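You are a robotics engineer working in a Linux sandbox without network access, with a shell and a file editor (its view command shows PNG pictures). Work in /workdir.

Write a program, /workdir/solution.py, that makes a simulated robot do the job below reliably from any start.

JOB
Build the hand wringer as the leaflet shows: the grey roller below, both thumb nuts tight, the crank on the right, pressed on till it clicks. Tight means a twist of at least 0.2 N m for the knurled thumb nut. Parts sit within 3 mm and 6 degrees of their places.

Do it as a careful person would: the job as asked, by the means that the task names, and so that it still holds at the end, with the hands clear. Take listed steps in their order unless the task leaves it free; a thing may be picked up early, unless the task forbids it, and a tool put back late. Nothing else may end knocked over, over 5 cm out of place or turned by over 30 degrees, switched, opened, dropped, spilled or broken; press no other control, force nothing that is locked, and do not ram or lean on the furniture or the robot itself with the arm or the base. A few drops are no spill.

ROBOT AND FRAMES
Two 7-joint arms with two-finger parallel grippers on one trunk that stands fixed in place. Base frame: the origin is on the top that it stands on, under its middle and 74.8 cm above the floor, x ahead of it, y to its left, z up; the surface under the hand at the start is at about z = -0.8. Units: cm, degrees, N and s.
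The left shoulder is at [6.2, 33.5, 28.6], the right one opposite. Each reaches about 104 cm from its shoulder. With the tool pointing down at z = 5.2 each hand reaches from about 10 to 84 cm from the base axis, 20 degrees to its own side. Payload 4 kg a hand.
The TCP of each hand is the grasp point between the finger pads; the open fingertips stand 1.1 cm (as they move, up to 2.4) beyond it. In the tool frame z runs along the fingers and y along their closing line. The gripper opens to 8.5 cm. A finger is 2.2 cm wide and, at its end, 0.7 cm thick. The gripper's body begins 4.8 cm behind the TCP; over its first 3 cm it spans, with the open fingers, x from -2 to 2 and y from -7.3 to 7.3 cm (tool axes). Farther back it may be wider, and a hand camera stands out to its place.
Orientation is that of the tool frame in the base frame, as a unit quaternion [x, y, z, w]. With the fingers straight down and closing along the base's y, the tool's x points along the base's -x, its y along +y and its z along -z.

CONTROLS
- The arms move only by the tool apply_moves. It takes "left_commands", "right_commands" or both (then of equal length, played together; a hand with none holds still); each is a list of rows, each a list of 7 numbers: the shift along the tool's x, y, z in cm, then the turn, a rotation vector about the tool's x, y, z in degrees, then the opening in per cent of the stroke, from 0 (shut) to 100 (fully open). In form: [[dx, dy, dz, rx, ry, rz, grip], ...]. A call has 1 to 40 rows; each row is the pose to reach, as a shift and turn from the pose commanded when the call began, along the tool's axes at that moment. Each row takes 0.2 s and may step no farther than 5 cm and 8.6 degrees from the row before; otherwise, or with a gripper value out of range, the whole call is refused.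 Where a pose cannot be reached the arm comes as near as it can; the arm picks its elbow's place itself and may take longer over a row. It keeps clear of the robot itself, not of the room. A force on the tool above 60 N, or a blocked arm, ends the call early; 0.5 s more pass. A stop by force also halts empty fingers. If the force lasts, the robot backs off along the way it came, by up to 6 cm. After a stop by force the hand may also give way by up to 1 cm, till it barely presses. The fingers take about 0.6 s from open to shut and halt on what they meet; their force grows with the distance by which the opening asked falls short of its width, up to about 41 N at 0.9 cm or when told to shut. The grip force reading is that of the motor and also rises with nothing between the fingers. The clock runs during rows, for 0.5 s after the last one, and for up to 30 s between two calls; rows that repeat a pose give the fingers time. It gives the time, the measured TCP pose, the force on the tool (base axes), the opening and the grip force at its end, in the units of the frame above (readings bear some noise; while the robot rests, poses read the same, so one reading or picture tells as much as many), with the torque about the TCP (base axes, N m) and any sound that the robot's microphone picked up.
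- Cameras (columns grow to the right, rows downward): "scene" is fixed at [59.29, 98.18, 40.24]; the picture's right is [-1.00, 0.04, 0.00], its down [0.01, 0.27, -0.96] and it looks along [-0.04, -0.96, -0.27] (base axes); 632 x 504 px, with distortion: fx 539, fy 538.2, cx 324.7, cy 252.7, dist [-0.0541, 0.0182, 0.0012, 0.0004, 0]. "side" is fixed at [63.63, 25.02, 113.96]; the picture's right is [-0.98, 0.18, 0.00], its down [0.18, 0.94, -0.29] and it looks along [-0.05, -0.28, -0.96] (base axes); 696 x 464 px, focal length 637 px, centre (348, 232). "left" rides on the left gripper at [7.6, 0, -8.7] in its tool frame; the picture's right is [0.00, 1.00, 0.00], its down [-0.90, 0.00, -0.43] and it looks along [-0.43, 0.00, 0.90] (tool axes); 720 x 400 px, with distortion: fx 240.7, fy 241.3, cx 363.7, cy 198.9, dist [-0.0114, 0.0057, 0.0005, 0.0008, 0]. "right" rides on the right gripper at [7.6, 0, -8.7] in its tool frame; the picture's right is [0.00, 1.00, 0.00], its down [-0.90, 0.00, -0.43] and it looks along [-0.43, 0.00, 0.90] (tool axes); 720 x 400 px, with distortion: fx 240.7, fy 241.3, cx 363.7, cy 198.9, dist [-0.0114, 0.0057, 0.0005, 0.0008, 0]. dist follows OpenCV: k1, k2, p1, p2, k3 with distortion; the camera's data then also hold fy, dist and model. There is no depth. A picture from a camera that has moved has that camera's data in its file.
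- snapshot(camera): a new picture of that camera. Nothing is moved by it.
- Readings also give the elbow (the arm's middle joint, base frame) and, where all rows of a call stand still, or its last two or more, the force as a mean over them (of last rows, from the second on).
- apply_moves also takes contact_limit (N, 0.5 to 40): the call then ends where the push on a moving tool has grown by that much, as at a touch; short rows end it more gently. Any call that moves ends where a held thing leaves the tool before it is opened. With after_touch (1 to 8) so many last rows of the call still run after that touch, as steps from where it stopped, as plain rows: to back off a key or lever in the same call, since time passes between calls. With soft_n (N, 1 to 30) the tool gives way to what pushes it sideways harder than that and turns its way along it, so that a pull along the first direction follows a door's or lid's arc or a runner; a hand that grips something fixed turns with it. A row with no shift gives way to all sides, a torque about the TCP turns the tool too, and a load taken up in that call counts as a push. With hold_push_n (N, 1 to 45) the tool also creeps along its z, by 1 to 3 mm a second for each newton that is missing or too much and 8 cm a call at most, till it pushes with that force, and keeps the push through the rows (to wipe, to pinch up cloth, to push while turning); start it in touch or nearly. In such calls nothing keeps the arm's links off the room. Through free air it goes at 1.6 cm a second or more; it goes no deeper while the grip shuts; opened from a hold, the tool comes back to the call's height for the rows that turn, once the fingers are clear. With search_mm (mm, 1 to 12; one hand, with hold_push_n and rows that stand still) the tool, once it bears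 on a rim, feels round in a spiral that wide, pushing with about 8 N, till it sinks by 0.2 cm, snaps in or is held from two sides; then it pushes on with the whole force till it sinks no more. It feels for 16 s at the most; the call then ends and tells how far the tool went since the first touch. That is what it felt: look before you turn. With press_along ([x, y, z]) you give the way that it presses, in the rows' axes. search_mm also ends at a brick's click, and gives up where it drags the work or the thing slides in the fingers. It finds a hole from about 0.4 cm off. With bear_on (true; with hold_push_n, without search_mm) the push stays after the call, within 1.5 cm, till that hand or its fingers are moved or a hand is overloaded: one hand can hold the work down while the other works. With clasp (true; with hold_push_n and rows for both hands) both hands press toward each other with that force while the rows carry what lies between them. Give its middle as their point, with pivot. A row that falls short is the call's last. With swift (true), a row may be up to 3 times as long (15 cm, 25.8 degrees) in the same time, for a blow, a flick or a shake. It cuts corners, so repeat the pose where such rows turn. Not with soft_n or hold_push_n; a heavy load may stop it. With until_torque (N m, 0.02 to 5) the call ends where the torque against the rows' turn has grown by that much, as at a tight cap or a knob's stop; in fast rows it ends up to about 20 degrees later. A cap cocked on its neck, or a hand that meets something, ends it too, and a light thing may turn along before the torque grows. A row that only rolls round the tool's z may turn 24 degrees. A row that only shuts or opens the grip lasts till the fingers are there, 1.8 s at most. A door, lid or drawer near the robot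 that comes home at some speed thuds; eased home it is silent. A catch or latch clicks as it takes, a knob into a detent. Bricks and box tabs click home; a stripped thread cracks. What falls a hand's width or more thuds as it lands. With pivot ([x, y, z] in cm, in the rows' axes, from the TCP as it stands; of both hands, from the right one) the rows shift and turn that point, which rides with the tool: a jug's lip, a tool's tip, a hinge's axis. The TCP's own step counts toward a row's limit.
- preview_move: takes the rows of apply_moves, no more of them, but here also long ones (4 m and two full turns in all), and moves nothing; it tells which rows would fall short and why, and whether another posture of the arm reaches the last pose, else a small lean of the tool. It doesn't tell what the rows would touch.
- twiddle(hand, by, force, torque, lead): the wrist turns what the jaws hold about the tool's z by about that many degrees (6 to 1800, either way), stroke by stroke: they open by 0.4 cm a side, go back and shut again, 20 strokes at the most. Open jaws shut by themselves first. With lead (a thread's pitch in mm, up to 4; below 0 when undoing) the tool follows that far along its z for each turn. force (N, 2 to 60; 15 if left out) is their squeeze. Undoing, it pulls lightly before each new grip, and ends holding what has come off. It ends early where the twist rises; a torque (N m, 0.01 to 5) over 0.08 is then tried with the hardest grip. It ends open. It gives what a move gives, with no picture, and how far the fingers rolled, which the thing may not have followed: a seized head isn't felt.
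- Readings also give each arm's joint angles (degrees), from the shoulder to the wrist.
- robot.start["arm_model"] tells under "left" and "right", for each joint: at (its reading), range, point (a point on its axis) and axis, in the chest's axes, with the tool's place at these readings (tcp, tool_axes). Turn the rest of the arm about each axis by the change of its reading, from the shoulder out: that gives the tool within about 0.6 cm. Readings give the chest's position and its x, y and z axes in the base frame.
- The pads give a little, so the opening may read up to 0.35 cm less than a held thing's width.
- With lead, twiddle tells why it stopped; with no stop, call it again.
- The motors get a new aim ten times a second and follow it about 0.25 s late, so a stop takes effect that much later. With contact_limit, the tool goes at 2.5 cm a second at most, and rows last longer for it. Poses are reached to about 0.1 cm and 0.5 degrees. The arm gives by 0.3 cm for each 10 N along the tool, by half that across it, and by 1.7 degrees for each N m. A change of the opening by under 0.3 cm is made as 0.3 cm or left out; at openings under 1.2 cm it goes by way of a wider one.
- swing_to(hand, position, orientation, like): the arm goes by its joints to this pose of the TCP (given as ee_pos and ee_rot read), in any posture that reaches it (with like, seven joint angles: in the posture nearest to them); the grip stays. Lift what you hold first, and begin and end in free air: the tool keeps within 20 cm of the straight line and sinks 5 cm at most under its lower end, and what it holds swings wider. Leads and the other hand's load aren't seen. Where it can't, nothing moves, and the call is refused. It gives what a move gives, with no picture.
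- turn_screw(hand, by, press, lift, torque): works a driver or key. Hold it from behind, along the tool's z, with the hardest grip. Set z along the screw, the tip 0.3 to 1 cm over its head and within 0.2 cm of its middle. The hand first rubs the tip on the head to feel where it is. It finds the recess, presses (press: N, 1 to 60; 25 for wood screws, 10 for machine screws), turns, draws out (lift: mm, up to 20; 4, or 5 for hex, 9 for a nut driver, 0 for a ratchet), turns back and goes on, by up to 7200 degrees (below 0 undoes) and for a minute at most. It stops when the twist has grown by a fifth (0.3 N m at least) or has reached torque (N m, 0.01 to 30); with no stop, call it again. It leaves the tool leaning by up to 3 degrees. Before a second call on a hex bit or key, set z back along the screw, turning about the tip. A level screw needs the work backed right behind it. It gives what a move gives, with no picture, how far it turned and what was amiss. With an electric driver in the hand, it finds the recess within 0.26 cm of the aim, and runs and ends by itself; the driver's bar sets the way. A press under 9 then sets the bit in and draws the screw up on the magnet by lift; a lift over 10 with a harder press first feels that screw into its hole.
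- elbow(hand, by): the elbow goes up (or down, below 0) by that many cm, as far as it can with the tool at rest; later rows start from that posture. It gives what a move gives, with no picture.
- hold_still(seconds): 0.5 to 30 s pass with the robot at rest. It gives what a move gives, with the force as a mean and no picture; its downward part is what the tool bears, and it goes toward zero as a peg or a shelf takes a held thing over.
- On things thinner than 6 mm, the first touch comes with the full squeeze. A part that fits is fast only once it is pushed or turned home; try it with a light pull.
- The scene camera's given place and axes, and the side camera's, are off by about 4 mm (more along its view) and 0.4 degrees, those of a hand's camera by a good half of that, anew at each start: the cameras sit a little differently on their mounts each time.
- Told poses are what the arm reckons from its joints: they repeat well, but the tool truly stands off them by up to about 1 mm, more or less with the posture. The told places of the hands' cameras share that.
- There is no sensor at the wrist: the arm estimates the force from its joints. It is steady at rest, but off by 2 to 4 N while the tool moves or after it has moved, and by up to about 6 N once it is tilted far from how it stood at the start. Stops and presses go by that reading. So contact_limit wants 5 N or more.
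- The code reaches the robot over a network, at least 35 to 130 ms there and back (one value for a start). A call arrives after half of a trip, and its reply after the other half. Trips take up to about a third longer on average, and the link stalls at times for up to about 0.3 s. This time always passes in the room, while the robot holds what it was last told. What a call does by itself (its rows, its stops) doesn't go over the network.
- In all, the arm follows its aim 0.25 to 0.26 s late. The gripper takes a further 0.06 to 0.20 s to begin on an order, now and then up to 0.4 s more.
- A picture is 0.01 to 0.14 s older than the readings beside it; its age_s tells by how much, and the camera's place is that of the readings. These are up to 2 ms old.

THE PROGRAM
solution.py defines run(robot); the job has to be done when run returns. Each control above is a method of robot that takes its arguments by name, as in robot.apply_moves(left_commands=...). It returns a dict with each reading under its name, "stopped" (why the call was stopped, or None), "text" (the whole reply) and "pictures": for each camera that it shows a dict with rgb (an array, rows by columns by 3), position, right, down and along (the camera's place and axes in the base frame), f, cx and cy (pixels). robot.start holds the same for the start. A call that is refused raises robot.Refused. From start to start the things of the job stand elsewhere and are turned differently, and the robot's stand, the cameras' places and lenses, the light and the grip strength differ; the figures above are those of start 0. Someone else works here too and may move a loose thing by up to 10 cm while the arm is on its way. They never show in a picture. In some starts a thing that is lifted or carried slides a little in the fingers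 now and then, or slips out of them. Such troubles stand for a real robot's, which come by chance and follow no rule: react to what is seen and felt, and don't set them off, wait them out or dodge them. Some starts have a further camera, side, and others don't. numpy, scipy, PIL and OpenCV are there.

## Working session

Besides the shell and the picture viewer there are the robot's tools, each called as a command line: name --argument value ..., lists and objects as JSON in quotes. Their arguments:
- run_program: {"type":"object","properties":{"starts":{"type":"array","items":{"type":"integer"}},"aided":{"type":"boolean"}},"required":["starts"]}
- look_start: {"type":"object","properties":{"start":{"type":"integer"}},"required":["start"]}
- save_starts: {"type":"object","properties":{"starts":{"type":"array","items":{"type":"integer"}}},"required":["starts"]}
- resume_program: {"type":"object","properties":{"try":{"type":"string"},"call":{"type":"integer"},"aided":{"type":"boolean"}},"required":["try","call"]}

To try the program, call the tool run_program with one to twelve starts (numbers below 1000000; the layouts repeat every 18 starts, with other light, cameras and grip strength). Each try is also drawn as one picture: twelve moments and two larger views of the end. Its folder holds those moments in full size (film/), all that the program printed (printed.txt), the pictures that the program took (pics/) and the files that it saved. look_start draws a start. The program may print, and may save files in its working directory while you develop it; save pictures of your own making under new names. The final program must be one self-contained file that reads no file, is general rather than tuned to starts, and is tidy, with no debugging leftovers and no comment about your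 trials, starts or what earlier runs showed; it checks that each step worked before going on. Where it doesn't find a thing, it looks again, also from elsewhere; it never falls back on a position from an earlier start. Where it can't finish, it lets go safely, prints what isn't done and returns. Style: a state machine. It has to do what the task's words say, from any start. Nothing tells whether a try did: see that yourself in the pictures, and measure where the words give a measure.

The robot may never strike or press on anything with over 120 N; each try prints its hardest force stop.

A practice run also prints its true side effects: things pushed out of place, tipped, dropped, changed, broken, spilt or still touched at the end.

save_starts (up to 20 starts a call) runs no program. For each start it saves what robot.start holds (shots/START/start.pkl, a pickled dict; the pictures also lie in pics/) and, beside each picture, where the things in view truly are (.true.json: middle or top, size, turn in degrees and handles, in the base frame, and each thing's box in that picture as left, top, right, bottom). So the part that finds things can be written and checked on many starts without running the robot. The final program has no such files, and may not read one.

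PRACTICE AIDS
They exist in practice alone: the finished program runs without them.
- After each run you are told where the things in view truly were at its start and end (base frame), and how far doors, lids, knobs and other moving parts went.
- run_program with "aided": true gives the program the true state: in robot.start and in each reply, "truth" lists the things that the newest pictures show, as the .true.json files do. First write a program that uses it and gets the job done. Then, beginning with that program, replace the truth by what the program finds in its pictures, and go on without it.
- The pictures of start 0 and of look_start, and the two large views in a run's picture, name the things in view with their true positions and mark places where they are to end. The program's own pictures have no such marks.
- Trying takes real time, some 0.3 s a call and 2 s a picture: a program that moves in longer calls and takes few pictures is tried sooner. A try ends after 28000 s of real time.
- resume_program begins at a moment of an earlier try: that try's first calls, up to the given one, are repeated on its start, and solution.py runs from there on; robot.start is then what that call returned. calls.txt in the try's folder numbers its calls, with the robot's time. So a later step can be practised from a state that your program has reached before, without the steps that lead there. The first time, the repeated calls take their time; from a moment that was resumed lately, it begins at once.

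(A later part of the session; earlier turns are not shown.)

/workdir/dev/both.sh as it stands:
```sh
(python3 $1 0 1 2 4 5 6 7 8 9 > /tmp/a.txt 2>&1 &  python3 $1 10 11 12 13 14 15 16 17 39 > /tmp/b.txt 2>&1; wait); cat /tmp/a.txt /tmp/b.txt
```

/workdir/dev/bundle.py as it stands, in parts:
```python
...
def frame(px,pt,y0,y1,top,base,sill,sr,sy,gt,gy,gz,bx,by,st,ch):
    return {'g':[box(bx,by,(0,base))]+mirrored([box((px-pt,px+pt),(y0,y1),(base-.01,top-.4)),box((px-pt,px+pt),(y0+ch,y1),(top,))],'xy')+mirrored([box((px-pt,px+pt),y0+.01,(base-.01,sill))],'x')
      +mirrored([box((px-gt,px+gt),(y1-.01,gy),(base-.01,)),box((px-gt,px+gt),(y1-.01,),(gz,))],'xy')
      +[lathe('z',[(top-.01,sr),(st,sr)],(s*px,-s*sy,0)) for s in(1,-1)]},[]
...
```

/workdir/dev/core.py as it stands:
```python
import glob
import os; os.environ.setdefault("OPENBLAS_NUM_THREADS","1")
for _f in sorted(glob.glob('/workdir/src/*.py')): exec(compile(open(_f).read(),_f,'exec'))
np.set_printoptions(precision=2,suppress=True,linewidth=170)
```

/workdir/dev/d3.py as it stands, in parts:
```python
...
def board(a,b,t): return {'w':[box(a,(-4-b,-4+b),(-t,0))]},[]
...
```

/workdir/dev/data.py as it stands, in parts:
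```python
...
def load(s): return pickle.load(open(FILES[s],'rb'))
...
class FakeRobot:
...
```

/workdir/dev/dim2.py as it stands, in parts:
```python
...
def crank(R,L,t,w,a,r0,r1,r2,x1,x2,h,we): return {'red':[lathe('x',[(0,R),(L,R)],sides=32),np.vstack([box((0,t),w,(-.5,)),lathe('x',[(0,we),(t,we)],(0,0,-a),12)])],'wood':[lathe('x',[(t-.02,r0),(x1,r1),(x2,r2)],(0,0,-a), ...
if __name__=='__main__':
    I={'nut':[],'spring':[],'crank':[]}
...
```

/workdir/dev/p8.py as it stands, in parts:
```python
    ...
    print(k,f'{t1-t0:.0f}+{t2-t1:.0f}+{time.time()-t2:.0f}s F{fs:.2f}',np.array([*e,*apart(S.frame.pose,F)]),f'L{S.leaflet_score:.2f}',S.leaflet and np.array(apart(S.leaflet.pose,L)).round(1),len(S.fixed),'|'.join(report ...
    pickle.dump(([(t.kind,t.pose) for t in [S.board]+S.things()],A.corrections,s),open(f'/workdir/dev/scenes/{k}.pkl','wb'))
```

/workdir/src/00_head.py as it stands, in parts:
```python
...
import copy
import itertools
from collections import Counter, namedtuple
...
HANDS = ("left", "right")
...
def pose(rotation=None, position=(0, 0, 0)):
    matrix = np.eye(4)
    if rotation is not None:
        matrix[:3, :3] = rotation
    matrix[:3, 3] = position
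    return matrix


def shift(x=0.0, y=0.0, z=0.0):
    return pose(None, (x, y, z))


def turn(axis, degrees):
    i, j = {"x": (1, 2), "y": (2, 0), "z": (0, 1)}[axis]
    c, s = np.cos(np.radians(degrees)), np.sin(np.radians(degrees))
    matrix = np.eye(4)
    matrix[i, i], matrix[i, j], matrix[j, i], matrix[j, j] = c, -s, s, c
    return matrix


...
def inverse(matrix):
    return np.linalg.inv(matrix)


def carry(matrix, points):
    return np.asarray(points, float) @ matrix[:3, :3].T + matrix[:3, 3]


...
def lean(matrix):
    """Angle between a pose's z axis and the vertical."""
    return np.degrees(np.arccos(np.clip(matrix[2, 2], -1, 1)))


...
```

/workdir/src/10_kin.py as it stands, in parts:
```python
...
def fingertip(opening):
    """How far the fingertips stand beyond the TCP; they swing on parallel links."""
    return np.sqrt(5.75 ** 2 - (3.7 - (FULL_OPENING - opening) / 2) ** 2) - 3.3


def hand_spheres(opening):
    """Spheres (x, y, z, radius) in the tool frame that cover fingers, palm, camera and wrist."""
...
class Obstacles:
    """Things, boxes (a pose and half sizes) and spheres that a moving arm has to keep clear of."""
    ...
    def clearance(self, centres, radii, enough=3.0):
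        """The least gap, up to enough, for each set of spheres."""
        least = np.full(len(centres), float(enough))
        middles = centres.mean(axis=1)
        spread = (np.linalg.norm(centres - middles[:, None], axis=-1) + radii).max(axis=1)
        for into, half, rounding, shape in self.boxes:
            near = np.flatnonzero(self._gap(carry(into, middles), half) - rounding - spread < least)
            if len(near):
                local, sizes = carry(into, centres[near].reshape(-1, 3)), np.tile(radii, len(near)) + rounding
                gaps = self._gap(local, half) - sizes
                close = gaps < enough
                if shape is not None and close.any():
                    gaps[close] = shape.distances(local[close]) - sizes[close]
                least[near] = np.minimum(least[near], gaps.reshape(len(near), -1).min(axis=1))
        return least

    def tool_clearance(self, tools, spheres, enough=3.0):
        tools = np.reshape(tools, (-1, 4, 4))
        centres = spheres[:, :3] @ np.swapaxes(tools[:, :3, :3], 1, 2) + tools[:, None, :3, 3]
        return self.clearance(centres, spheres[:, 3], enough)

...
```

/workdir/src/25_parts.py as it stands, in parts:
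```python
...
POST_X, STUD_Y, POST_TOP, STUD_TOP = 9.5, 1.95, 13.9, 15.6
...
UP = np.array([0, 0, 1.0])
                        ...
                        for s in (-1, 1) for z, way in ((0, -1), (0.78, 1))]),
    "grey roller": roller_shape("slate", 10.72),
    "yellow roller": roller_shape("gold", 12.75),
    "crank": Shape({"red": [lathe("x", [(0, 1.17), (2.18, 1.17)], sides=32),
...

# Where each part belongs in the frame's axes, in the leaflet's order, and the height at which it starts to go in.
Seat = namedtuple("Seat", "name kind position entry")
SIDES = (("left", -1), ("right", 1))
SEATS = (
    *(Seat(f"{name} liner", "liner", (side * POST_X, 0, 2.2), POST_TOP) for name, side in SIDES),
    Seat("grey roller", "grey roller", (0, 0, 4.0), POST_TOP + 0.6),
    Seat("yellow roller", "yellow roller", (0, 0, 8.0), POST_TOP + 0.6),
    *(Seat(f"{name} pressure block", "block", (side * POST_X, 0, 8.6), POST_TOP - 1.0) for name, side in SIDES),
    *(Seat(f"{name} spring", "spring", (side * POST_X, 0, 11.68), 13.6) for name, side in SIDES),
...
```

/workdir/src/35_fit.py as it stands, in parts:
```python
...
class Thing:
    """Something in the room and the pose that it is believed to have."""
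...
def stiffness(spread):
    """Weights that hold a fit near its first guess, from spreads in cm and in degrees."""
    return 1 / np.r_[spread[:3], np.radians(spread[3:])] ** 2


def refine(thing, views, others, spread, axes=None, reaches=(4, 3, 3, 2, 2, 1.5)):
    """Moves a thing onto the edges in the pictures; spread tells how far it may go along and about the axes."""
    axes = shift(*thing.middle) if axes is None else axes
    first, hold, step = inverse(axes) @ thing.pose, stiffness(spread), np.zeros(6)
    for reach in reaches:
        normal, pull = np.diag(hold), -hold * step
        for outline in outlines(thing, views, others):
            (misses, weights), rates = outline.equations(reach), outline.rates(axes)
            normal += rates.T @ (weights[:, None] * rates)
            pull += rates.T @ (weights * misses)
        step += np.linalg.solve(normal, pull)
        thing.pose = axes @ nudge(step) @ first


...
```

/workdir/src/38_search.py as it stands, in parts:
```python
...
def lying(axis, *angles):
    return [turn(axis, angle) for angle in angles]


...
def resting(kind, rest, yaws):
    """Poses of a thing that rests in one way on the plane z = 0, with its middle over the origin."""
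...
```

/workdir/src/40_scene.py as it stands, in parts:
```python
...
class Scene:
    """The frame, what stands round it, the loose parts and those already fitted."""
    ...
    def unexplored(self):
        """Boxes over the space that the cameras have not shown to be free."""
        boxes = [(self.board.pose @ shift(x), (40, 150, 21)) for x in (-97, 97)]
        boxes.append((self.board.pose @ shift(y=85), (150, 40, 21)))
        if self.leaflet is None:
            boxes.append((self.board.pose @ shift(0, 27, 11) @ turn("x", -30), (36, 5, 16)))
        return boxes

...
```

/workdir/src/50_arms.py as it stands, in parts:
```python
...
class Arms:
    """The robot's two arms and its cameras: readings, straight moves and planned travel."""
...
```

```bash
cd /workdir && python3 - <<'E'
import re
p='src/35_fit.py';s=open(p).read()
s=s.replace('''    first, hold, step = inverse(axes) @ thing.pose, stiffness(spread), np.zeros(6)
    for reach in reaches:
        normal, pull = np.diag(hold), -hold * step
''','''    first, hold, step = inverse(axes) @ thing.pose, np.diag(stiffness(spread)), np.zeros(6)
    if thing.kind in SPIN_AXIS:
        spin = first[:3, SPIN_AXIS[thing.kind]]
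        hold[3:, 3:] += 1e8 * np.outer(spin, spin)
    for reach in reaches:
        normal, pull = hold.copy(), -hold @ step
''')
open(p,'w').write(s)
p='src/25_parts.py';s=open(p).read()
s=s.replace('''}


# Where each part''','''}
SPIN_AXIS = {"spring": 2, "nut": 2, "grey roller": 0, "yellow roller": 0}

# Where each part''')
open(p,'w').write(s)
E
cat > src/55_plan.py <<'E'


# ---------------------------------------------------------------- choosing grasps

# A way to pinch a part: along which of its axes, how wide, where, how far the fingertips reach past that point,
# how unwelcome that is, and whether the part can be fitted so.
Pinch = namedtuple("Pinch", "closing width centre overlap cost fitting")
ROLLER_PINCHES = [Pinch("y", 4.0, (x, 0, 0), 0.9, abs(x) / 4, True) for x in (-3.5, -2, 0, 2, 3.5)]
PINCHES = {
    "liner": [Pinch("x", 2.3, (0, 0, 6.9), 0.8, 0, True)]
    + [Pinch("x", 2.3, (0, 0, z), 0.8, 0.2, False) for z in (1.3, 4.1)]
    + [Pinch("y", 3.4, (0, 0, z), 0.3, 1, False) for z in (1.3, 4.1, 6.9)],
    "block": [Pinch("x", 2.3, (0, 0, 2.48), 0.5, 0, True), Pinch("y", 3.4, (0, 0, 2.48), 0.3, 0.5, False)]
    + [Pinch(closing, 0.95, (0, 0, 4.4), 0.5, 1.5, False) for closing in "xy"],
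    "spring": [Pinch("x", 1.9, (0, 0, 1.3), 0.7, 0, True), Pinch("x", 1.9, (0, 0, 1.1), 0.0, 1, False)],
    "nut": [Pinch("x", 2.58, (0, 0, 1.15), 0.65, 0, True), Pinch("x", 2.58, (0, 0, 1.2), 0.3, 1, False)],
    "bar": [Pinch("y", 1.6, (x, 0, 1.5), 0.6, abs(x) / 8, True) for x in (-2.5, 0, 2.5)]
    + [Pinch("y", 2.0, (0, 0, 0.4), 0.5, 1, False), Pinch("z", 2.32, (0, 0, 1.16), 0.6, 1, False)],
    "grey roller": ROLLER_PINCHES,
    "yellow roller": ROLLER_PINCHES,
    "crank": [Pinch("z", 2.36, (2.15, 0, 0), 0.65, 0, True), Pinch("z", 2.36, (1.9, 0, 0), 0.2, 1, True),
              Pinch("y", 2.36, (1.4, 0, 0), 0.5, 0, True), Pinch("x", 0.78, (0.39, 0, -3.0), 0.4, 1, False)],
}
CLOSING = {"x": turn("z", 90), "y": np.eye(4), "z": turn("x", 90)}
PARKING_RESTS = {"liner": lying("x", 0, 90), "nut": lying("x", 0, 90), "bar": lying("x", 0, 90),
                 "crank": RESTS["crank"][0] + lying("y", -90)}
FINGER_PLAY = 0.8

Grasp = namedtuple("Grasp", "tool pinch")
Transfer = namedtuple("Transfer", "cost hand thing grasp start goal fitting")


@functools.cache
def grasps(kind):
    """All tool poses, in a part's axes, in which only the finger pads meet it."""
    itself, found = Obstacles([Thing(kind, np.eye(4))]), []
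    for pinch, flip, angle in itertools.product(PINCHES[kind], (0, 180), range(-180, 180, 15)):
        tool = (shift(*pinch.centre) @ CLOSING[pinch.closing] @ turn("z", flip) @ DOWN @ turn("y", angle)
                @ shift(z=pinch.overlap - fingertip(pinch.width)))
        way_in = [tool @ shift(z=-back) for back in range(4)]
        if itself.tool_clearance(way_in, hand_spheres(pinch.width + 0.5)).min() > 0.12:
            found.append(Grasp(tool, pinch))
    return found


def twins(kind):
    """Turns that leave a part looking the same."""
    about_z = [turn("z", angle) for angle in range(0, 360, 15 if kind in ROUND else 180)]
    if kind == "spring":
        return about_z + [shift(z=2.2) @ turn("x", 180) @ twin for twin in about_z]
    if kind.endswith("roller"):
        return [twin @ roll for twin in about_z[:1 + (kind == "grey roller")] for roll in lying("x", 0, -12, 12)]
    return about_z[:1] if kind == "crank" else about_z


def way_out(seat):
    """The direction, in the frame's axes, from which a part goes to its seat."""
    return np.array([1.0, 0, 0]) if seat.kind == "crank" else UP


def hover_distance(seat):
    """How far from its seat a part is clear of the whole frame."""
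    return 4.5 if seat.kind == "crank" else STUD_TOP + 2.2 - seat.position[2]


class Planner:
    """Finds the hand and grasp that take a part to its seat, by way of a place on the board where that is needed."""

    REGRASP, STAND_OFF = 6.0, 6.0

    def __init__(self, scene, arms):
        self.scene, self.arms = scene, arms
        self.failures = []

    def plan(self, thing, seat, held=None):
        """The next transfer of a thing toward its seat; held is the transfer under way, if it is in the fingers."""
        places = [shift(*seat.position) @ roll for roll in lying("x", *range(-90, 91, 15) if seat.kind == "crank" else [0])]
        picking, starts = self._picking(thing, held)
        fitting, goals = self._costs(thing, self.scene.frame.pose @ places, seat)
        direct = self._cheapest(thing, picking + fitting, starts, inverse(self.scene.frame.pose) @ goals, True)
        if direct.cost < picking.min() + fitting.min() + self.REGRASP:
            return direct
        parking, parks = self._costs(thing, self._parks(thing))
        extra = self.REGRASP * (2 if thing.kind.endswith("roller") else 1)
        onward = fitting.min(axis=0)
        for _ in range(2):
            from_park = parking + (parking + onward).min(axis=(1, 2), keepdims=True) + extra
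            onward = np.minimum(onward, from_park.min(axis=0))
        return min(direct, self._cheapest(thing, picking + from_park, starts, parks, False), key=lambda t: t.cost)

    def put_down(self, held):
        """A transfer that sets the held thing down where that is easiest."""
        picking, starts = self._picking(held.thing, held)
        parking, parks = self._costs(held.thing, self._parks(held.thing))
        return self._cheapest(held.thing, picking + parking, starts, parks, False)

    def _picking(self, thing, held):
        costs, starts = self._costs(thing, [thing.pose])
        if held:
            costs[0] = [[0 if grasp is held.grasp and hand == held.hand else np.inf for hand in HANDS]
                        for grasp in grasps(thing.kind)]
        return costs, starts

    @staticmethod
    def _cheapest(thing, costs, starts, goals, fitting):
        place, grasp, hand = np.unravel_index(costs.argmin(), costs.shape)
        return Transfer(costs.min(), HANDS[hand], thing, grasps(thing.kind)[grasp], starts[0, grasp, hand],
                        goals[place, grasp, hand], fitting)

    def _parks(self, thing):
        """Poses in which the thing could rest at the roomiest spots of the board."""
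        spots = np.array([self.scene.board.pose @ shift(x, y) for x in range(-30, 31, 2) for y in range(-10, 13, 2)])
        room = Obstacles(self.scene.things(thing)).tool_clearance(spots, np.array([[0, 0, 1.0, 0], [0, 0, 9, 0]]), 10)
        parks = []
        for _ in range(8):
            spot = spots[room.argmax()]
            room[np.linalg.norm(spots[:, :3, 3] - spot[:3, 3], axis=1) < 10] = -np.inf
            for rest in PARKING_RESTS.get(thing.kind, [np.eye(4)]):
                parks += [spot @ place for place in resting(thing.kind, rest, np.arange(0, 360, 30))]
        return parks

    def _costs(self, thing, places, seat=None):
        """The cost of holding the thing by (place, grasp, hand), and the twin pose of the place that goes with it."""
        ways, scene = grasps(thing.kind), self.scene
        poses = np.array(places)[:, None] @ twins(thing.kind)
        tools = poses[:, :, None] @ [grasp.tool for grasp in ways]
        raised, rolled, steep = np.moveaxis(np.degrees(np.arcsin(np.clip(tools[..., 2, :3], -1, 1))), -1, 0)
        slant = 90 + steep
        costs = np.where(slant < 63, (slant / 35) ** 2 + np.abs(rolled) / 12, np.inf) + [g.pinch.cost for g in ways]
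        things, ground = Obstacles(scene.things(thing), scene.unexplored()), Obstacles(boxes=scene.ground())
        if seat:
            long = thing.shape.radius > 8
            costs += np.abs(raised - 22 * long) / (15 if long else 60)
            costs[..., [not grasp.pinch.fitting for grasp in ways]] = np.inf
            costs[(slant > 1) & (seat.kind == "nut")] = np.inf
            away = scene.frame.pose[:3, :3] @ way_out(seat) * hover_distance(seat)
        else:
            away = 3 * UP
            if len(places) > 1:
                costs[things.tool_clearance(places, thing.shape.spheres(np.eye(4))) < 1] = np.inf
        widths = np.array([grasp.pinch.width for grasp in ways])
        for width in set(widths):
            chosen = np.isfinite(costs) & (widths == width)
            spheres = hand_spheres(width + FINGER_PLAY)
            costs[chosen] += self._tightness(ground.tool_clearance(tools[chosen], spheres, 0.6), 0.18, 0.6)
            chosen &= np.isfinite(costs)
            path = [shift(*(share * away)) @ tools[chosen] for share in np.linspace(0, 1, 8 if seat else 1)]
            path += [tools[chosen] @ shift(z=-back) for back in (2, 4, self.STAND_OFF)]
            costs[chosen] += self._tightness(np.min([things.tool_clearance(p, spheres, 1) for p in path], axis=0), 0.1, 1)
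        chosen, both = np.isfinite(costs), np.stack([costs, costs], axis=-1)
        path = (tools[chosen], shift(*away) @ tools[chosen], tools[chosen] @ shift(z=-self.STAND_OFF))
        for index, hand in enumerate(HANDS):
            both[chosen, index] += np.max([self.strain(hand, p) for p in path], axis=0)
            if seat and seat.kind == "crank" and hand == self.backing_hand():
                both[..., index] = np.inf
        return both.min(axis=1), poses[np.arange(len(poses))[:, None, None], both.argmin(axis=1)]

    @staticmethod
    def _tightness(gaps, least, ample):
        return np.where(gaps >= least, 2 * (ample - gaps) / (ample - least), np.inf)

    def strain(self, hand, tools):
        """How hard tool poses are to reach; those like one that has failed count as harder."""
        costs = self.arms.kinematics[hand].strain(tools)
        for failed in (tool for failed_hand, tool in self.failures if failed_hand == hand):
            alike = (tools[:, :3, :3] * failed[:3, :3]).sum(axis=(1, 2)) > 1 + 2 * np.cos(np.radians(20))
            costs += 5 * (alike & (np.linalg.norm(tools[:, :3, 3] - failed[:3, 3], axis=1) < 3))
        return costs

    def backing_hand(self):
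        """The hand on the frame's left, which takes the push on the crank."""
        return min(HANDS, key=lambda hand: self.arms.kinematics[hand].shoulder @ self.scene.frame.pose[:3, 0])
E
sed -i 's/^import itertools/import functools\nimport itertools/' src/00_head.py
cat > dev/q1.py <<'E'
from data import *
import time,sys
def scene_of(k):
    th,cor,s=pickle.load(open(f'/workdir/dev/scenes/{k}.pkl','rb'));A=Arms(FakeRobot(s));S=Scene([]);S.fixed=[]
    for kind,p in th:
        t=Thing(kind,p)
        if kind in('board','frame','leaflet'): setattr(S,kind,t)
        elif kind in('mast','column','holder'): S.fixed.append(t)
        else: S.loose.append(t)
    return S,A
def desc(T): return '%d/%d'%(180-lean(T)+.5,np.degrees(np.arcsin(T[2,0])).round())
if __name__=='__main__':
  for k in map(int,sys.argv[1:]):
    S,A=scene_of(k);P=Planner(S,A);out=[];t0=time.time()
    for seat in SEATS:
        c=[t for t in S.loose if t.kind==seat.kind]
        if not c: out.append('none');S.fitted[seat]=shift(*seat.position);continue
        o=seat.kind[:2]+':'
        for n in range(4):
            T=min((P.plan(t,seat) for t in c),key=lambda t:t.cost)
            if not np.isfinite(T.cost): o+='FAIL';break
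            G=(S.frame.pose@T.goal if T.fitting else T.goal)
            o+=f"{T.hand[0].upper()}{T.cost:.0f}({desc(T.start@T.grasp.tool)}>{desc(G@T.grasp.tool)})".replace('(0/0>0/0)','')
            if T.fitting: break
            T.thing.pose=T.goal;o+='+'
        S.loose.remove(T.thing);S.fitted[seat]=shift(*seat.position);out.append(o)
    print(k,f'{time.time()-t0:.0f}s',' '.join(out),flush=True)
E
cd dev && sh both.sh q1.py
```

```text
0 17s li:FAIL li:FAIL gr:FAIL ye:FAIL bl:R2 bl:FAIL sp:L2 sp:R2 ba:FAIL nu:L2 nu:L2 cr:FAIL
1 14s li:FAIL li:FAIL gr:FAIL ye:FAIL bl:R2 bl:L2 sp:R2 sp:R2 ba:FAIL nu:L2 nu:L2 cr:FAIL
2 14s li:FAIL li:FAIL gr:FAIL ye:FAIL bl:L2 bl:L3 sp:L2 sp:L2 ba:FAIL nu:R2 nu:L2 cr:FAIL
4 15s li:FAIL li:FAIL gr:FAIL ye:FAIL bl:R2 bl:R4(14/14>15/15) sp:R2 sp:L2 ba:FAIL nu:L2 nu:L2 cr:FAIL
5 17s li:FAIL li:FAIL gr:FAIL ye:FAIL bl:R2(10/-10>15/-15) bl:L3(2/-1>0/0) sp:R2 sp:R2 ba:FAIL nu:R2 nu:L2 cr:FAIL
6 24s li:FAIL li:FAIL gr:FAIL ye:FAIL bl:L2 bl:R3 sp:R2 sp:L2 ba:FAIL nu:L2(5/-5>0/0) nu:L15(30/-30>60/60)+L2 cr:FAIL
7 16s li:FAIL li:FAIL gr:FAIL ye:FAIL bl:L2 bl:L11(30/30>30/30)+L2 sp:L5(15/-15>15/-15) sp:L5(15/-15>15/-15) ba:FAIL nu:L2 nu:L2(1/0>0/0) cr:FAIL
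8 16s li:FAIL li:FAIL gr:FAIL ye:FAIL bl:R2 bl:L2(1/-1>0/0) sp:L2 sp:L2 ba:FAIL nu:L2 nu:L3 cr:FAIL
9 14s li:FAIL li:FAIL gr:FAIL ye:FAIL bl:L2 bl:L2(14/-14>15/-15) sp:L2 sp:R2 ba:FAIL nu:L2 nu:L2 cr:FAIL
10 14s li:FAIL li:FAIL gr:FAIL ye:FAIL bl:R2 bl:R11+R2 sp:L2 sp:R3(7/-6>0/0) ba:FAIL nu:L2 nu:L2 cr:FAIL
11 22s li:FAIL li:FAIL gr:FAIL ye:FAIL bl:L2(1/-1>0/0) bl:L9(19/-19>15/-15)+L2 sp:L2 sp:L3 ba:FAIL nu:L2 nu:L10(15/15>15/15)+L2 cr:FAIL
12 14s li:FAIL li:FAIL gr:FAIL ye:FAIL bl:L3(15/15>15/15) bl:L4(28/-28>30/30) sp:L2 sp:R3 ba:FAIL nu:L2 nu:L2 cr:FAIL
13 18s li:FAIL li:FAIL gr:FAIL ye:FAIL bl:R3(15/15>15/15) bl:R11(2/2>60/60)+R2 sp:R2 sp:L2 ba:FAIL nu:L2 nu:L2 cr:FAIL
14 29s li:FAIL li:FAIL gr:FAIL ye:FAIL bl:L2 bl:L2(1/0>0/0) sp:L2 sp:L16(30/-30>60/60)+L2 ba:FAIL nu:L2 nu:L16(14/14>60/60)+L2 cr:FAIL
15 9s li:FAIL none gr:FAIL ye:FAIL bl:L2 bl:R2 sp:R2 sp:R2 ba:FAIL nu:L2 nu:L2 cr:FAIL
16 16s li:FAIL li:FAIL gr:FAIL ye:FAIL bl:R2(2/-1>0/0) bl:R2(15/15>15/15) sp:R2 sp:R2 ba:FAIL nu:L2 nu:L2 cr:FAIL
17 13s li:FAIL li:FAIL gr:FAIL ye:FAIL bl:L2(6/6>0/0) bl:L2(1/1>0/0) sp:L2 none ba:FAIL nu:L2 nu:L4 cr:FAIL
39 24s li:FAIL li:FAIL gr:FAIL ye:FAIL bl:L2(2/1>0/0) bl:L2(15/-15>15/-15) sp:L2 sp:L2(3/-3>0/0) ba:FAIL nu:L2 nu:L14(1/-1>45/45)+L2 cr:FAIL
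```

```bash
cd /workdir/dev && cat > q2.py <<'E'
from q1 import *
for k in PINCHES: print(k,Counter((g.pinch.closing,g.pinch.centre) for g in grasps(k)))
S,A=scene_of(0);P=Planner(S,A)
for seat in SEATS:
    t=[t for t in S.loose if t.kind==seat.kind][0]
    print(seat.name,P._picking(t,None)[0].min(),P._costs(t,[S.frame.pose@shift(*seat.position)],seat)[0].min())
    g=[g for g in grasps(t.kind) if g.pinch.fitting and g.tool[2,2]<-.99]
    if g:
        sp=hand_spheres(g[0].pinch.width+.8);T=S.frame.pose@shift(*seat.position)@g[0].tool
        gaps=np.array([Obstacles(S.things(t),S.unexplored()).tool_clearance(T,sp[i:i+1])[0] for i in range(len(sp))]);print('  ',gaps.min(),sp[gaps.argmin()])
    S.loose.remove(t);S.fitted[seat]=shift(*seat.position)
E
python3 q2.py
```

```text
liner Counter({('x', (0, 0, 6.9)): 48, ('y', (0, 0, 6.9)): 48, ('y', (0, 0, 1.3)): 42, ('y', (0, 0, 4.1)): 42, ('x', (0, 0, 1.3)): 38, ('x', (0, 0, 4.1)): 38})
block Counter({('x', (0, 0, 2.48)): 48, ('y', (0, 0, 2.48)): 48})
spring Counter({('x', (0, 0, 1.3)): 48, ('x', (0, 0, 1.1)): 48})
nut Counter({('x', (0, 0, 1.15)): 48, ('x', (0, 0, 1.2)): 48})
bar Counter({('y', (0, 0, 0.4)): 32})
grey roller Counter({('y', (-3.5, 0, 0)): 36, ('y', (3.5, 0, 0)): 36, ('y', (0, 0, 0)): 28, ('y', (-2, 0, 0)): 26, ('y', (2, 0, 0)): 26})
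yellow roller Counter({('y', (-3.5, 0, 0)): 36, ('y', (-2, 0, 0)): 36, ('y', (3.5, 0, 0)): 30, ('y', (2, 0, 0)): 28, ('y', (0, 0, 0)): 26})
crank Counter({('y', (1.4, 0, 0)): 38, ('x', (0.39, 0, -3.0)): 38, ('z', (1.9, 0, 0)): 14})
left liner 0.03605548424070016 inf
   -0.8999998092651369 [-1.8 -2.  -8.6  2.2]
right liner 0.19140453302533655 inf
   -0.8999998092651404 [-1.8 -2.  -8.6  2.2]
grey roller 0.003617091873378269 inf
   -2.450000000000007 [  5.6   3.  -15.8   2.8]
yellow roller 0.0017575566591506375 inf
   -1.3364398878557866 [  7.2   1.  -10.4   1.9]
left pressure block 0.0001354041559363861 1.808186153764793
   0.1868417548106972 [ 1.1  -1.77 -4.44  0.9 ]
right pressure block inf 1.8081861537647945
   0.1868417548106972 [ 1.1  -1.77 -4.44  0.9 ]
left spring 0.06845933118130776 1.7789455559177845
   0.08804099105249275 [ 1.1  -1.68 -4.41  0.9 ]
right spring 0.09596150096975957 1.7789455559177951
   0.08804099105248919 [ 1.1  -1.68 -4.41  0.9 ]
top bar inf inf
left thumb nut 0.2729601530119979 1.498496551848189
   -0.16000000000000425 [ 0.75 -2.05  2.01  0.36]
right thumb nut 0.23553918700613344 1.498496551848197
   -0.1599999999999936 [-0.75  2.05  2.01  0.36]
crank 1.8806978442476727 2.7258750366458853
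   -2.0371870473711198 [  0.    0.  -13.    4.7]
```

```bash
cd /workdir && sed -i 's/shape.distances(local\[close\]) - sizes/shape.distances(local[close] + shape.middle) - sizes/' src/10_kin.py && cd dev && python3 q2.py && sh both.sh q1.py
```

```text
liner Counter({('x', (0, 0, 4.1)): 48, ('y', (0, 0, 4.1)): 48, ('y', (0, 0, 1.3)): 42, ('y', (0, 0, 6.9)): 42, ('x', (0, 0, 6.9)): 38, ('x', (0, 0, 1.3)): 38})
block Counter({('x', (0, 0, 2.48)): 48, ('y', (0, 0, 2.48)): 48, ('y', (0, 0, 4.4)): 26, ('x', (0, 0, 4.4)): 22})
spring Counter({('x', (0, 0, 1.3)): 48, ('x', (0, 0, 1.1)): 48})
nut Counter({('x', (0, 0, 1.15)): 48, ('x', (0, 0, 1.2)): 48})
bar Counter({('y', (0, 0, 0.4)): 36, ('z', (0, 0, 1.16)): 28, ('y', (-2.5, 0, 1.5)): 6, ('y', (0, 0, 1.5)): 6, ('y', (2.5, 0, 1.5)): 6})
grey roller Counter({('y', (-3.5, 0, 0)): 36, ('y', (3.5, 0, 0)): 36, ('y', (0, 0, 0)): 28, ('y', (-2, 0, 0)): 26, ('y', (2, 0, 0)): 26})
yellow roller Counter({('y', (-3.5, 0, 0)): 36, ('y', (3.5, 0, 0)): 30, ('y', (-2, 0, 0)): 26, ('y', (0, 0, 0)): 26, ('y', (2, 0, 0)): 26})
crank Counter({('y', (1.4, 0, 0)): 42, ('z', (2.15, 0, 0)): 26, ('x', (0.39, 0, -3.0)): 20, ('z', (1.9, 0, 0)): 18})
left liner 0.03605548424070016 0.5319924955023282
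   0.7611289010288066 [ 1.1  -1.77 -4.44  0.9 ]
right liner 0.19140453302533655 0.5319924955023332
   0.7611289010288048 [ 1.1  -1.77 -4.44  0.9 ]
grey roller 0.003617091873378269 0.6513652660668073
   -0.6501530110835962 [  7.2   1.  -10.4   1.9]
yellow roller 0.0017575566591506375 0.6513652660668073
   2.1446608410568584 [-0.25 -2.76  1.81  0.36]
left pressure block 0.0001354041559363861 0.8401608039315713
   0.6224531622356547 [-0.75  1.91  2.03  0.36]
right pressure block 2.0084474763706903 0.8401608039315576
   0.6224531622356503 [-0.75  1.91  2.03  0.36]
left spring 0.06345513828871847 0.5305630569529949
   0.7617721483760035 [-0.25  1.71  2.06  0.36]
right spring 0.09596150096975957 0.5305630569529989
   0.7617721483760053 [-0.25  1.71  2.06  0.36]
top bar 0.01476926211189041 0.6513652660668073
   3.0 [-0.25 -1.56  2.08  0.36]
left thumb nut 0.2729601530119979 0.47928043511685553
   0.5778977603746159 [ 0.75 -2.05  2.01  0.36]
right thumb nut 0.23553918700613344 0.47928043511686397
   0.5778977603746165 [-0.75  2.05  2.01  0.36]
crank 0.9400256141203287 1.8739671880669055
   -0.35000000000000464 [ 1.1   1.79 -4.44  0.9 ]
0 9s li:R1(1/0>0/0) li:R2(15/15>15/15) gr:R1(15/15>15/15) ye:R1(15/15>15/15) bl:R1 bl:R9(5/0>0/0)+R1 sp:L1 sp:R1 ba:R1(15/15>15/15) nu:L1 nu:L1 cr:R11(5/2>5/2)+L3(13/13>15/15)
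1 11s li:L1 li:FAIL gr:L1(15/15>15/15) ye:R1(15/15>15/15) bl:R1 bl:L1 sp:R1 sp:R1 ba:R1(15/15>15/15) nu:L1 nu:L1 cr:R14(5/-4>5/-4)+L4(5/2>15/0)
2 4s li:R1 li:R1 gr:L1(15/15>15/15) ye:R2(15/15>15/15) bl:L1 bl:L1 sp:L1 sp:L1 ba:L1(12/12>15/15) nu:R1 nu:R1 cr:L4(5/2>15/0)
4 11s li:L1 li:FAIL gr:R1(15/15>15/15) ye:R1(15/15>15/15) bl:R1 bl:L1(2/-1>0/0) sp:R1 sp:L1 ba:R1(15/15>15/15) nu:L1 nu:L1 cr:R12(5/2>5/2)+L4(5/2>15/0)
5 4s li:R1 li:L1 gr:R1(15/15>15/15) ye:R1(15/15>15/15) bl:R2(10/-10>15/-15) bl:L2(14/-14>15/-15) sp:R1 sp:R1 ba:R1(15/15>15/15) nu:R1 nu:L1 cr:L2(13/13>15/15)
6 23s li:R11(16/-16>15/-15)+L5(30/30>60/-60) li:R12(15/-15>15/-15)+L5(30/30>60/-60) gr:R1(15/15>15/15) ye:R1(15/15>15/15) bl:L1 bl:R1 sp:R1 sp:L1 ba:R1(15/15>15/15) nu:L1(5/-5>0/0) nu:L14(30/-30>60/60)+R1 cr:L8(15/-14>15/-15)
7 13s li:L1 li:FAIL gr:L1(15/15>15/15) ye:R1(15/15>15/15) bl:L1 bl:L10(30/30>30/30)+L1 sp:L1 sp:R1 ba:FAIL nu:L1 nu:L1(1/0>0/0) cr:L5(13/13>15/15)
8 4s li:L1 li:L2(15/15>15/15) gr:L1(15/15>15/15) ye:L1(15/15>15/15) bl:R1 bl:L1(1/-1>0/0) sp:L1 sp:L1 ba:L1(15/15>15/15) nu:L1 nu:L2 cr:L2(13/13>15/15)
9 9s li:L1 li:FAIL gr:L1(15/15>15/15) ye:R1(15/15>15/15) bl:L1(2/1>0/0) bl:R1 sp:L1 sp:R1 ba:FAIL nu:L1 nu:L1 cr:L5(13/-13>21/-14)
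10 14s li:R2(15/15>15/15) li:R12(15/15>15/15)+L5(30/-30>60/60) gr:L1(15/15>15/15) ye:R1(15/15>15/15) bl:R1 bl:R9+R1 sp:L1 sp:R2(7/-6>0/0) ba:R1(15/15>15/15) nu:L1 nu:L1 cr:R12(5/2>5/2)+L4(5/-2>15/0)
11 17s li:R1 li:FAIL gr:R1(15/15>15/15) ye:L1(15/15>15/15) bl:L1(1/-1>0/0) bl:L3(5/1>0/0) sp:L1 sp:L1 ba:R1(15/15>15/15) nu:L1 nu:L9(15/-15>15/-15)+L1 cr:L2(13/13>15/15)
12 10s li:L3 li:FAIL gr:L1(15/15>15/15) ye:R1(15/15>15/15) bl:L2(15/-15>15/-15) bl:L3(28/-28>30/30) sp:L1 sp:R2 ba:L1(15/15>15/15) nu:L1 nu:L1 cr:L11(28/-28>41/-26)
13 10s li:R1 li:FAIL gr:R1(15/15>15/15) ye:R1(15/15>15/15) bl:L1(1/0>0/0) bl:R10(2/2>60/60)+R1 sp:R1 sp:L1 ba:R1(15/15>15/15) nu:L1 nu:L1 cr:L3(13/-13>15/-15)
14 24s li:R1 li:R12+R6(45/45>45/-45) gr:L1(15/15>15/15) ye:L1(15/15>15/15) bl:L1 bl:L1(1/0>0/0) sp:L1 sp:L15(30/-30>60/60)+L1 ba:R1(15/15>15/15) nu:L1 nu:L15(14/14>60/60)+L1 cr:L2(13/-13>15/-15)
15 6s li:L1 none gr:L1(15/15>15/15) ye:R1(15/15>15/15) bl:L1 bl:R1 sp:R1 sp:R1 ba:R1(15/15>15/15) nu:L1 nu:L1 cr:R12(5/2>5/2)+L4(5/2>15/0)
16 4s li:R1 li:R1 gr:R1(15/15>15/15) ye:R1(15/15>15/15) bl:R1(2/-1>0/0) bl:L1(1/0>0/0) sp:R1 sp:R1 ba:R1(15/15>15/15) nu:L1 nu:L1 cr:L7(5/2>15/0)
17 2s li:L1 li:L2(15/-15>15/-15) gr:R1(15/15>15/15) ye:L1(15/15>15/15) bl:L1(6/-6>0/0) bl:L1(1/1>0/0) sp:L1 none ba:L1(11/11>15/15) nu:L1 nu:L3 cr:L2(13/-13>15/-15)
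39 13s li:L1(1/-1>0/0) li:L3(30/30>30/30) gr:R1(15/15>15/15) ye:L1(15/15>15/15) bl:L1(2/1>0/0) bl:L2(15/-15>15/-15) sp:L1 sp:L1(3/-3>0/0) ba:R1(11/11>15/15) nu:L1 nu:L13(1/-1>45/45)+L1 cr:L14(8/-6>19/-19)+L2(13/13>15/15)
```

```bash
cd /workdir/dev && cat > q3.py <<'E'
from q1 import *
for k,kind in [(1,'liner'),(4,'liner'),(9,'liner'),(11,'liner'),(12,'liner'),(13,'liner'),(7,'liner'),(7,'bar'),(9,'bar')]:
    S,A=scene_of(k);P=Planner(S,A)
    for t in [t for t in S.loose if t.kind==kind]:
        c=P._picking(t,None)[0]
        if kind=='liner' and lean(t.pose)<20: continue
        print(k,kind,carry(inverse(S.board.pose),t.middle),t.middle,(inverse(S.board.pose)@t.pose)[:3,:3].T.ravel(),c.min(axis=(0,1)))
        g=[g for g in grasps(t.kind) if (t.pose@g.tool)[2,2]<-.98][:6:2]
        for g in g:
            sp=hand_spheres(g.pinch.width+.8);T=t.pose@g.tool
            print('    ',g.pinch.centre,[(x.kind,round(Obstacles([x]).tool_clearance(T,sp)[0],2)) for x in S.things(t) if Obstacles([x]).tool_clearance(T,sp)[0]<1],Obstacles(boxes=S.ground()).tool_clearance(T,sp),Obstacles(boxes=S.unexplored()).tool_clearance(T,sp),[A.kinematics[h].strain(T) for h in HANDS])
E
python3 q3.py
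```

```text
1 liner [-43.66  -3.73   0.26] [91.3   8.26  0.8 ] [ 0.   -0.   -1.   -0.39 -0.92  0.   -0.92  0.39 -0.  ] [2.57  inf]
     (0, 0, 1.3) [] [0.92] [3.] [array([inf]), array([inf])]
     (0, 0, 4.1) [] [0.92] [3.] [array([inf]), array([inf])]
     (0, 0, 6.9) [] [0.92] [3.] [array([inf]), array([inf])]
4 liner [-44.    -0.07   0.26] [ 82.06 -23.54   1.04] [-0.    0.   -1.   -0.44 -0.9   0.   -0.9   0.44  0.  ] [6.53 5.05]
     (0, 0, 1.3) [] [0.91] [3.] [array([inf]), array([inf])]
     (0, 0, 4.1) [] [0.92] [3.] [array([inf]), array([inf])]
     (0, 0, 6.9) [] [0.92] [3.] [array([inf]), array([inf])]
9 liner [-44.04  -8.33   0.29] [94.05 20.26  0.38] [-0.   -0.01 -1.    0.06 -1.    0.01 -1.   -0.06  0.  ] [ 2. inf]
     (0, 0, 1.3) [] [0.94] [3.] [array([inf]), array([inf])]
     (0, 0, 4.1) [] [0.95] [3.] [array([inf]), array([inf])]
     (0, 0, 6.9) [] [0.95] [3.] [array([inf]), array([inf])]
11 liner [-42.89  -4.14   0.34] [ 60.7  -30.92   0.42] [-0.   -0.01 -1.    0.32 -0.95  0.01 -0.95 -0.32  0.  ] [1.85 1.04]
     (0, 0, 1.3) [] [0.97] [3.] [array([inf]), array([0.])]
     (0, 0, 4.1) [] [0.98] [3.] [array([inf]), array([0.])]
     (0, 0, 6.9) [] [0.99] [3.] [array([inf]), array([0.])]
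12 liner [-41.87   0.68   0.26] [91.   21.96  0.93] [-0.   -0.   -1.    0.02 -1.    0.   -1.   -0.02  0.  ] [2.72  inf]
     (0, 0, 1.3) [('bar', np.float64(0.58))] [0.92] [3.] [array([inf]), array([inf])]
     (0, 0, 4.1) [] [0.92] [3.] [array([inf]), array([inf])]
     (0, 0, 6.9) [] [0.93] [3.] [array([inf]), array([inf])]
13 liner [-42.74  -4.91   0.45] [ 84.47 -22.21   0.38] [-0.   -0.03 -1.    0.02 -1.    0.03 -1.   -0.02  0.  ] [4.   1.37]
     (0, 0, 1.3) [] [1.03] [3.] [array([inf]), array([inf])]
     (0, 0, 4.1) [] [1.04] [3.] [array([inf]), array([inf])]
     (0, 0, 6.9) [] [1.05] [3.] [array([inf]), array([inf])]
7 liner [26.96 23.6   0.28] [26.84 -5.53  0.85] [-0.29  0.21 -0.93 -0.95  0.01  0.3   0.08  0.98  0.2 ] [inf inf]
7 bar [-29.38  15.22   1.15] [83.33  1.76  1.7 ] [-0.01  1.   -0.   -1.   -0.01  0.    0.    0.    1.  ] [inf inf]
     (-2.5, 0, 1.5) [] [0.89] [3.] [array([inf]), array([inf])]
     (0, 0, 1.5) [] [0.89] [3.] [array([inf]), array([inf])]
     (2.5, 0, 1.5) [] [1.25] [3.] [array([inf]), array([inf])]
9 bar [-40.42   6.2    0.91] [88.36  6.41  1.  ] [-0.94  0.35 -0.06 -0.35 -0.94 -0.   -0.05  0.02  1.  ] [5.35  inf]
     (-2.5, 0, 1.5) [] [0.84] [3.] [array([inf]), array([inf])]
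     (0, 0, 1.5) [] [1.5] [3.] [array([inf]), array([inf])]
     (2.5, 0, 1.5) [] [1.36] [3.] [array([inf]), array([inf])]
```

```bash
cd /workdir && python3 - <<'E'
p='src/55_plan.py';s=open(p).read()
s=s.replace('''    "bar": [Pinch("y", 1.6, (x, 0, 1.5), 0.6, abs(x) / 8, True) for x in (-2.5, 0, 2.5)]
''','''    "bar": [Pinch("y", 1.6, (x, 0, 1.7), overlap, abs(x) / 8 + cost, True)
            for x in (-2.5, 0, 2.5) for overlap, cost in ((0.7, 0), (0.2, 1))]
''')
s=s.replace('"liner": lying("x", 0, 90), "nut"','"liner": lying("x", 0, 90) + lying("y", 90), "nut"')
open(p,'w').write(s)
E
cd dev && sh both.sh q1.py | sed -E 's/ (gr|ye|sp|nu|bl):[LR][0-4](\([^)]*\))?//g'; head -20 ../runs/010_start9/calls.txt | cut -c1-200; cat ../runs/010_start9/printed.txt ../runs/008_start6/printed.txt | cut -c1-400
```

```text
0 9s li:R1(1/0>0/0) li:R2(15/15>15/15) bl:R9(5/0>0/0)+R1 ba:R1(15/15>15/15) cr:R11(5/2>5/2)+L3(13/13>15/15)
1 16s li:L1 li:L25(30/30>30/30)+R14(30/-30>60/60)+L1 ba:R1(15/15>15/15) cr:R14(5/-4>5/-4)+L4(5/2>15/0)
2 5s li:R1 li:R1 ba:L1(12/12>15/15) cr:L4(5/2>15/0)
4 18s li:L1 li:R26(30/30>30/30)+R13(30/-30>60/60)+R1 ba:R1(15/15>15/15) cr:R12(5/2>5/2)+L4(5/2>15/0)
5 5s li:R1 li:L1 ba:R1(15/15>15/15) cr:L2(13/13>15/15)
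6 29s li:R11(16/-16>15/-15)+L5(30/30>60/-60) li:R12(15/-15>15/-15)+L5(30/30>60/-60) ba:R1(15/15>15/15)4(30/-30>60/60)+R1 cr:L8(15/-14>15/-15)
7 17s li:L1 li:FAIL0(30/30>30/30)+L1 ba:FAIL cr:L5(13/13>15/15)
8 4s li:L1 li:L2(15/15>15/15) ba:L1(15/15>15/15) cr:L2(13/13>15/15)
9 17s li:L1 li:L23(30/30>30/30)+L13(30/30>60/-60)+L1 ba:L4(27/27>30/30) cr:L5(13/-13>21/-14)
10 16s li:R2(15/15>15/15) li:R12(15/15>15/15)+L5(30/-30>60/60) bl:R9+R1 ba:R1(15/15>15/15) cr:R12(5/2>5/2)+L4(5/-2>15/0)
11 25s li:R1 li:R21(1/0>0/0)+L13(30/30>60/-60)+L1 ba:R1(15/15>15/15) nu:L9(15/-15>15/-15)+L1 cr:L2(13/13>15/15)
12 17s li:L3 li:L24(30/30>30/30)+R13(30/30>60/-60)+L1 ba:L1(15/15>15/15) cr:L11(28/-28>41/-26)
13 18s li:R1 li:R21(15/15>15/15)+R13(30/-30>60/60)+R10(2/2>60/60)+R1 ba:R1(15/15>15/15) cr:L3(13/-13>15/-15)
14 28s li:R1 li:R12+R6(45/45>45/-45)5(30/-30>60/60)+L1 ba:R1(15/15>15/15)5(14/14>60/60)+L1 cr:L2(13/-13>15/-15)
15 6s li:L1 none ba:R1(15/15>15/15) cr:R12(5/2>5/2)+L4(5/2>15/0)
16 4s li:R1 li:R1 ba:R1(15/15>15/15) cr:L7(5/2>15/0)
17 3s li:L1 li:L2(15/-15>15/-15) none ba:L1(11/11>15/15) cr:L2(13/-13>15/-15)
39 14s li:L1(1/-1>0/0) li:L3(30/30>30/30) ba:R1(11/11>15/15)3(1/-1>45/45)+L1 cr:L14(8/-6>19/-19)+L2(13/13>15/15)
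1 3.6 s apply_moves
2 6.8 s apply_moves
3 6.9 s snapshot
4 8.4 s apply_moves
5 8.5 s snapshot
6 9.8 s apply_moves
7 9.9 s snapshot
8 13.1 s apply_moves
9 13.2 s snapshot
10 17.3 s apply_moves
11 21.8 s apply_moves
12 21.8 s snapshot
13 23.8 s apply_moves
14 23.9 s snapshot
15 27.2 s swing_to
16 28.0 s apply_moves
17 28.1 s snapshot
18 29.2 s apply_moves
19 29.3 s snapshot
the right arm fell short by 10.6 cm: out of reach
swing_to was refused: it found no way there; nothing moved
```

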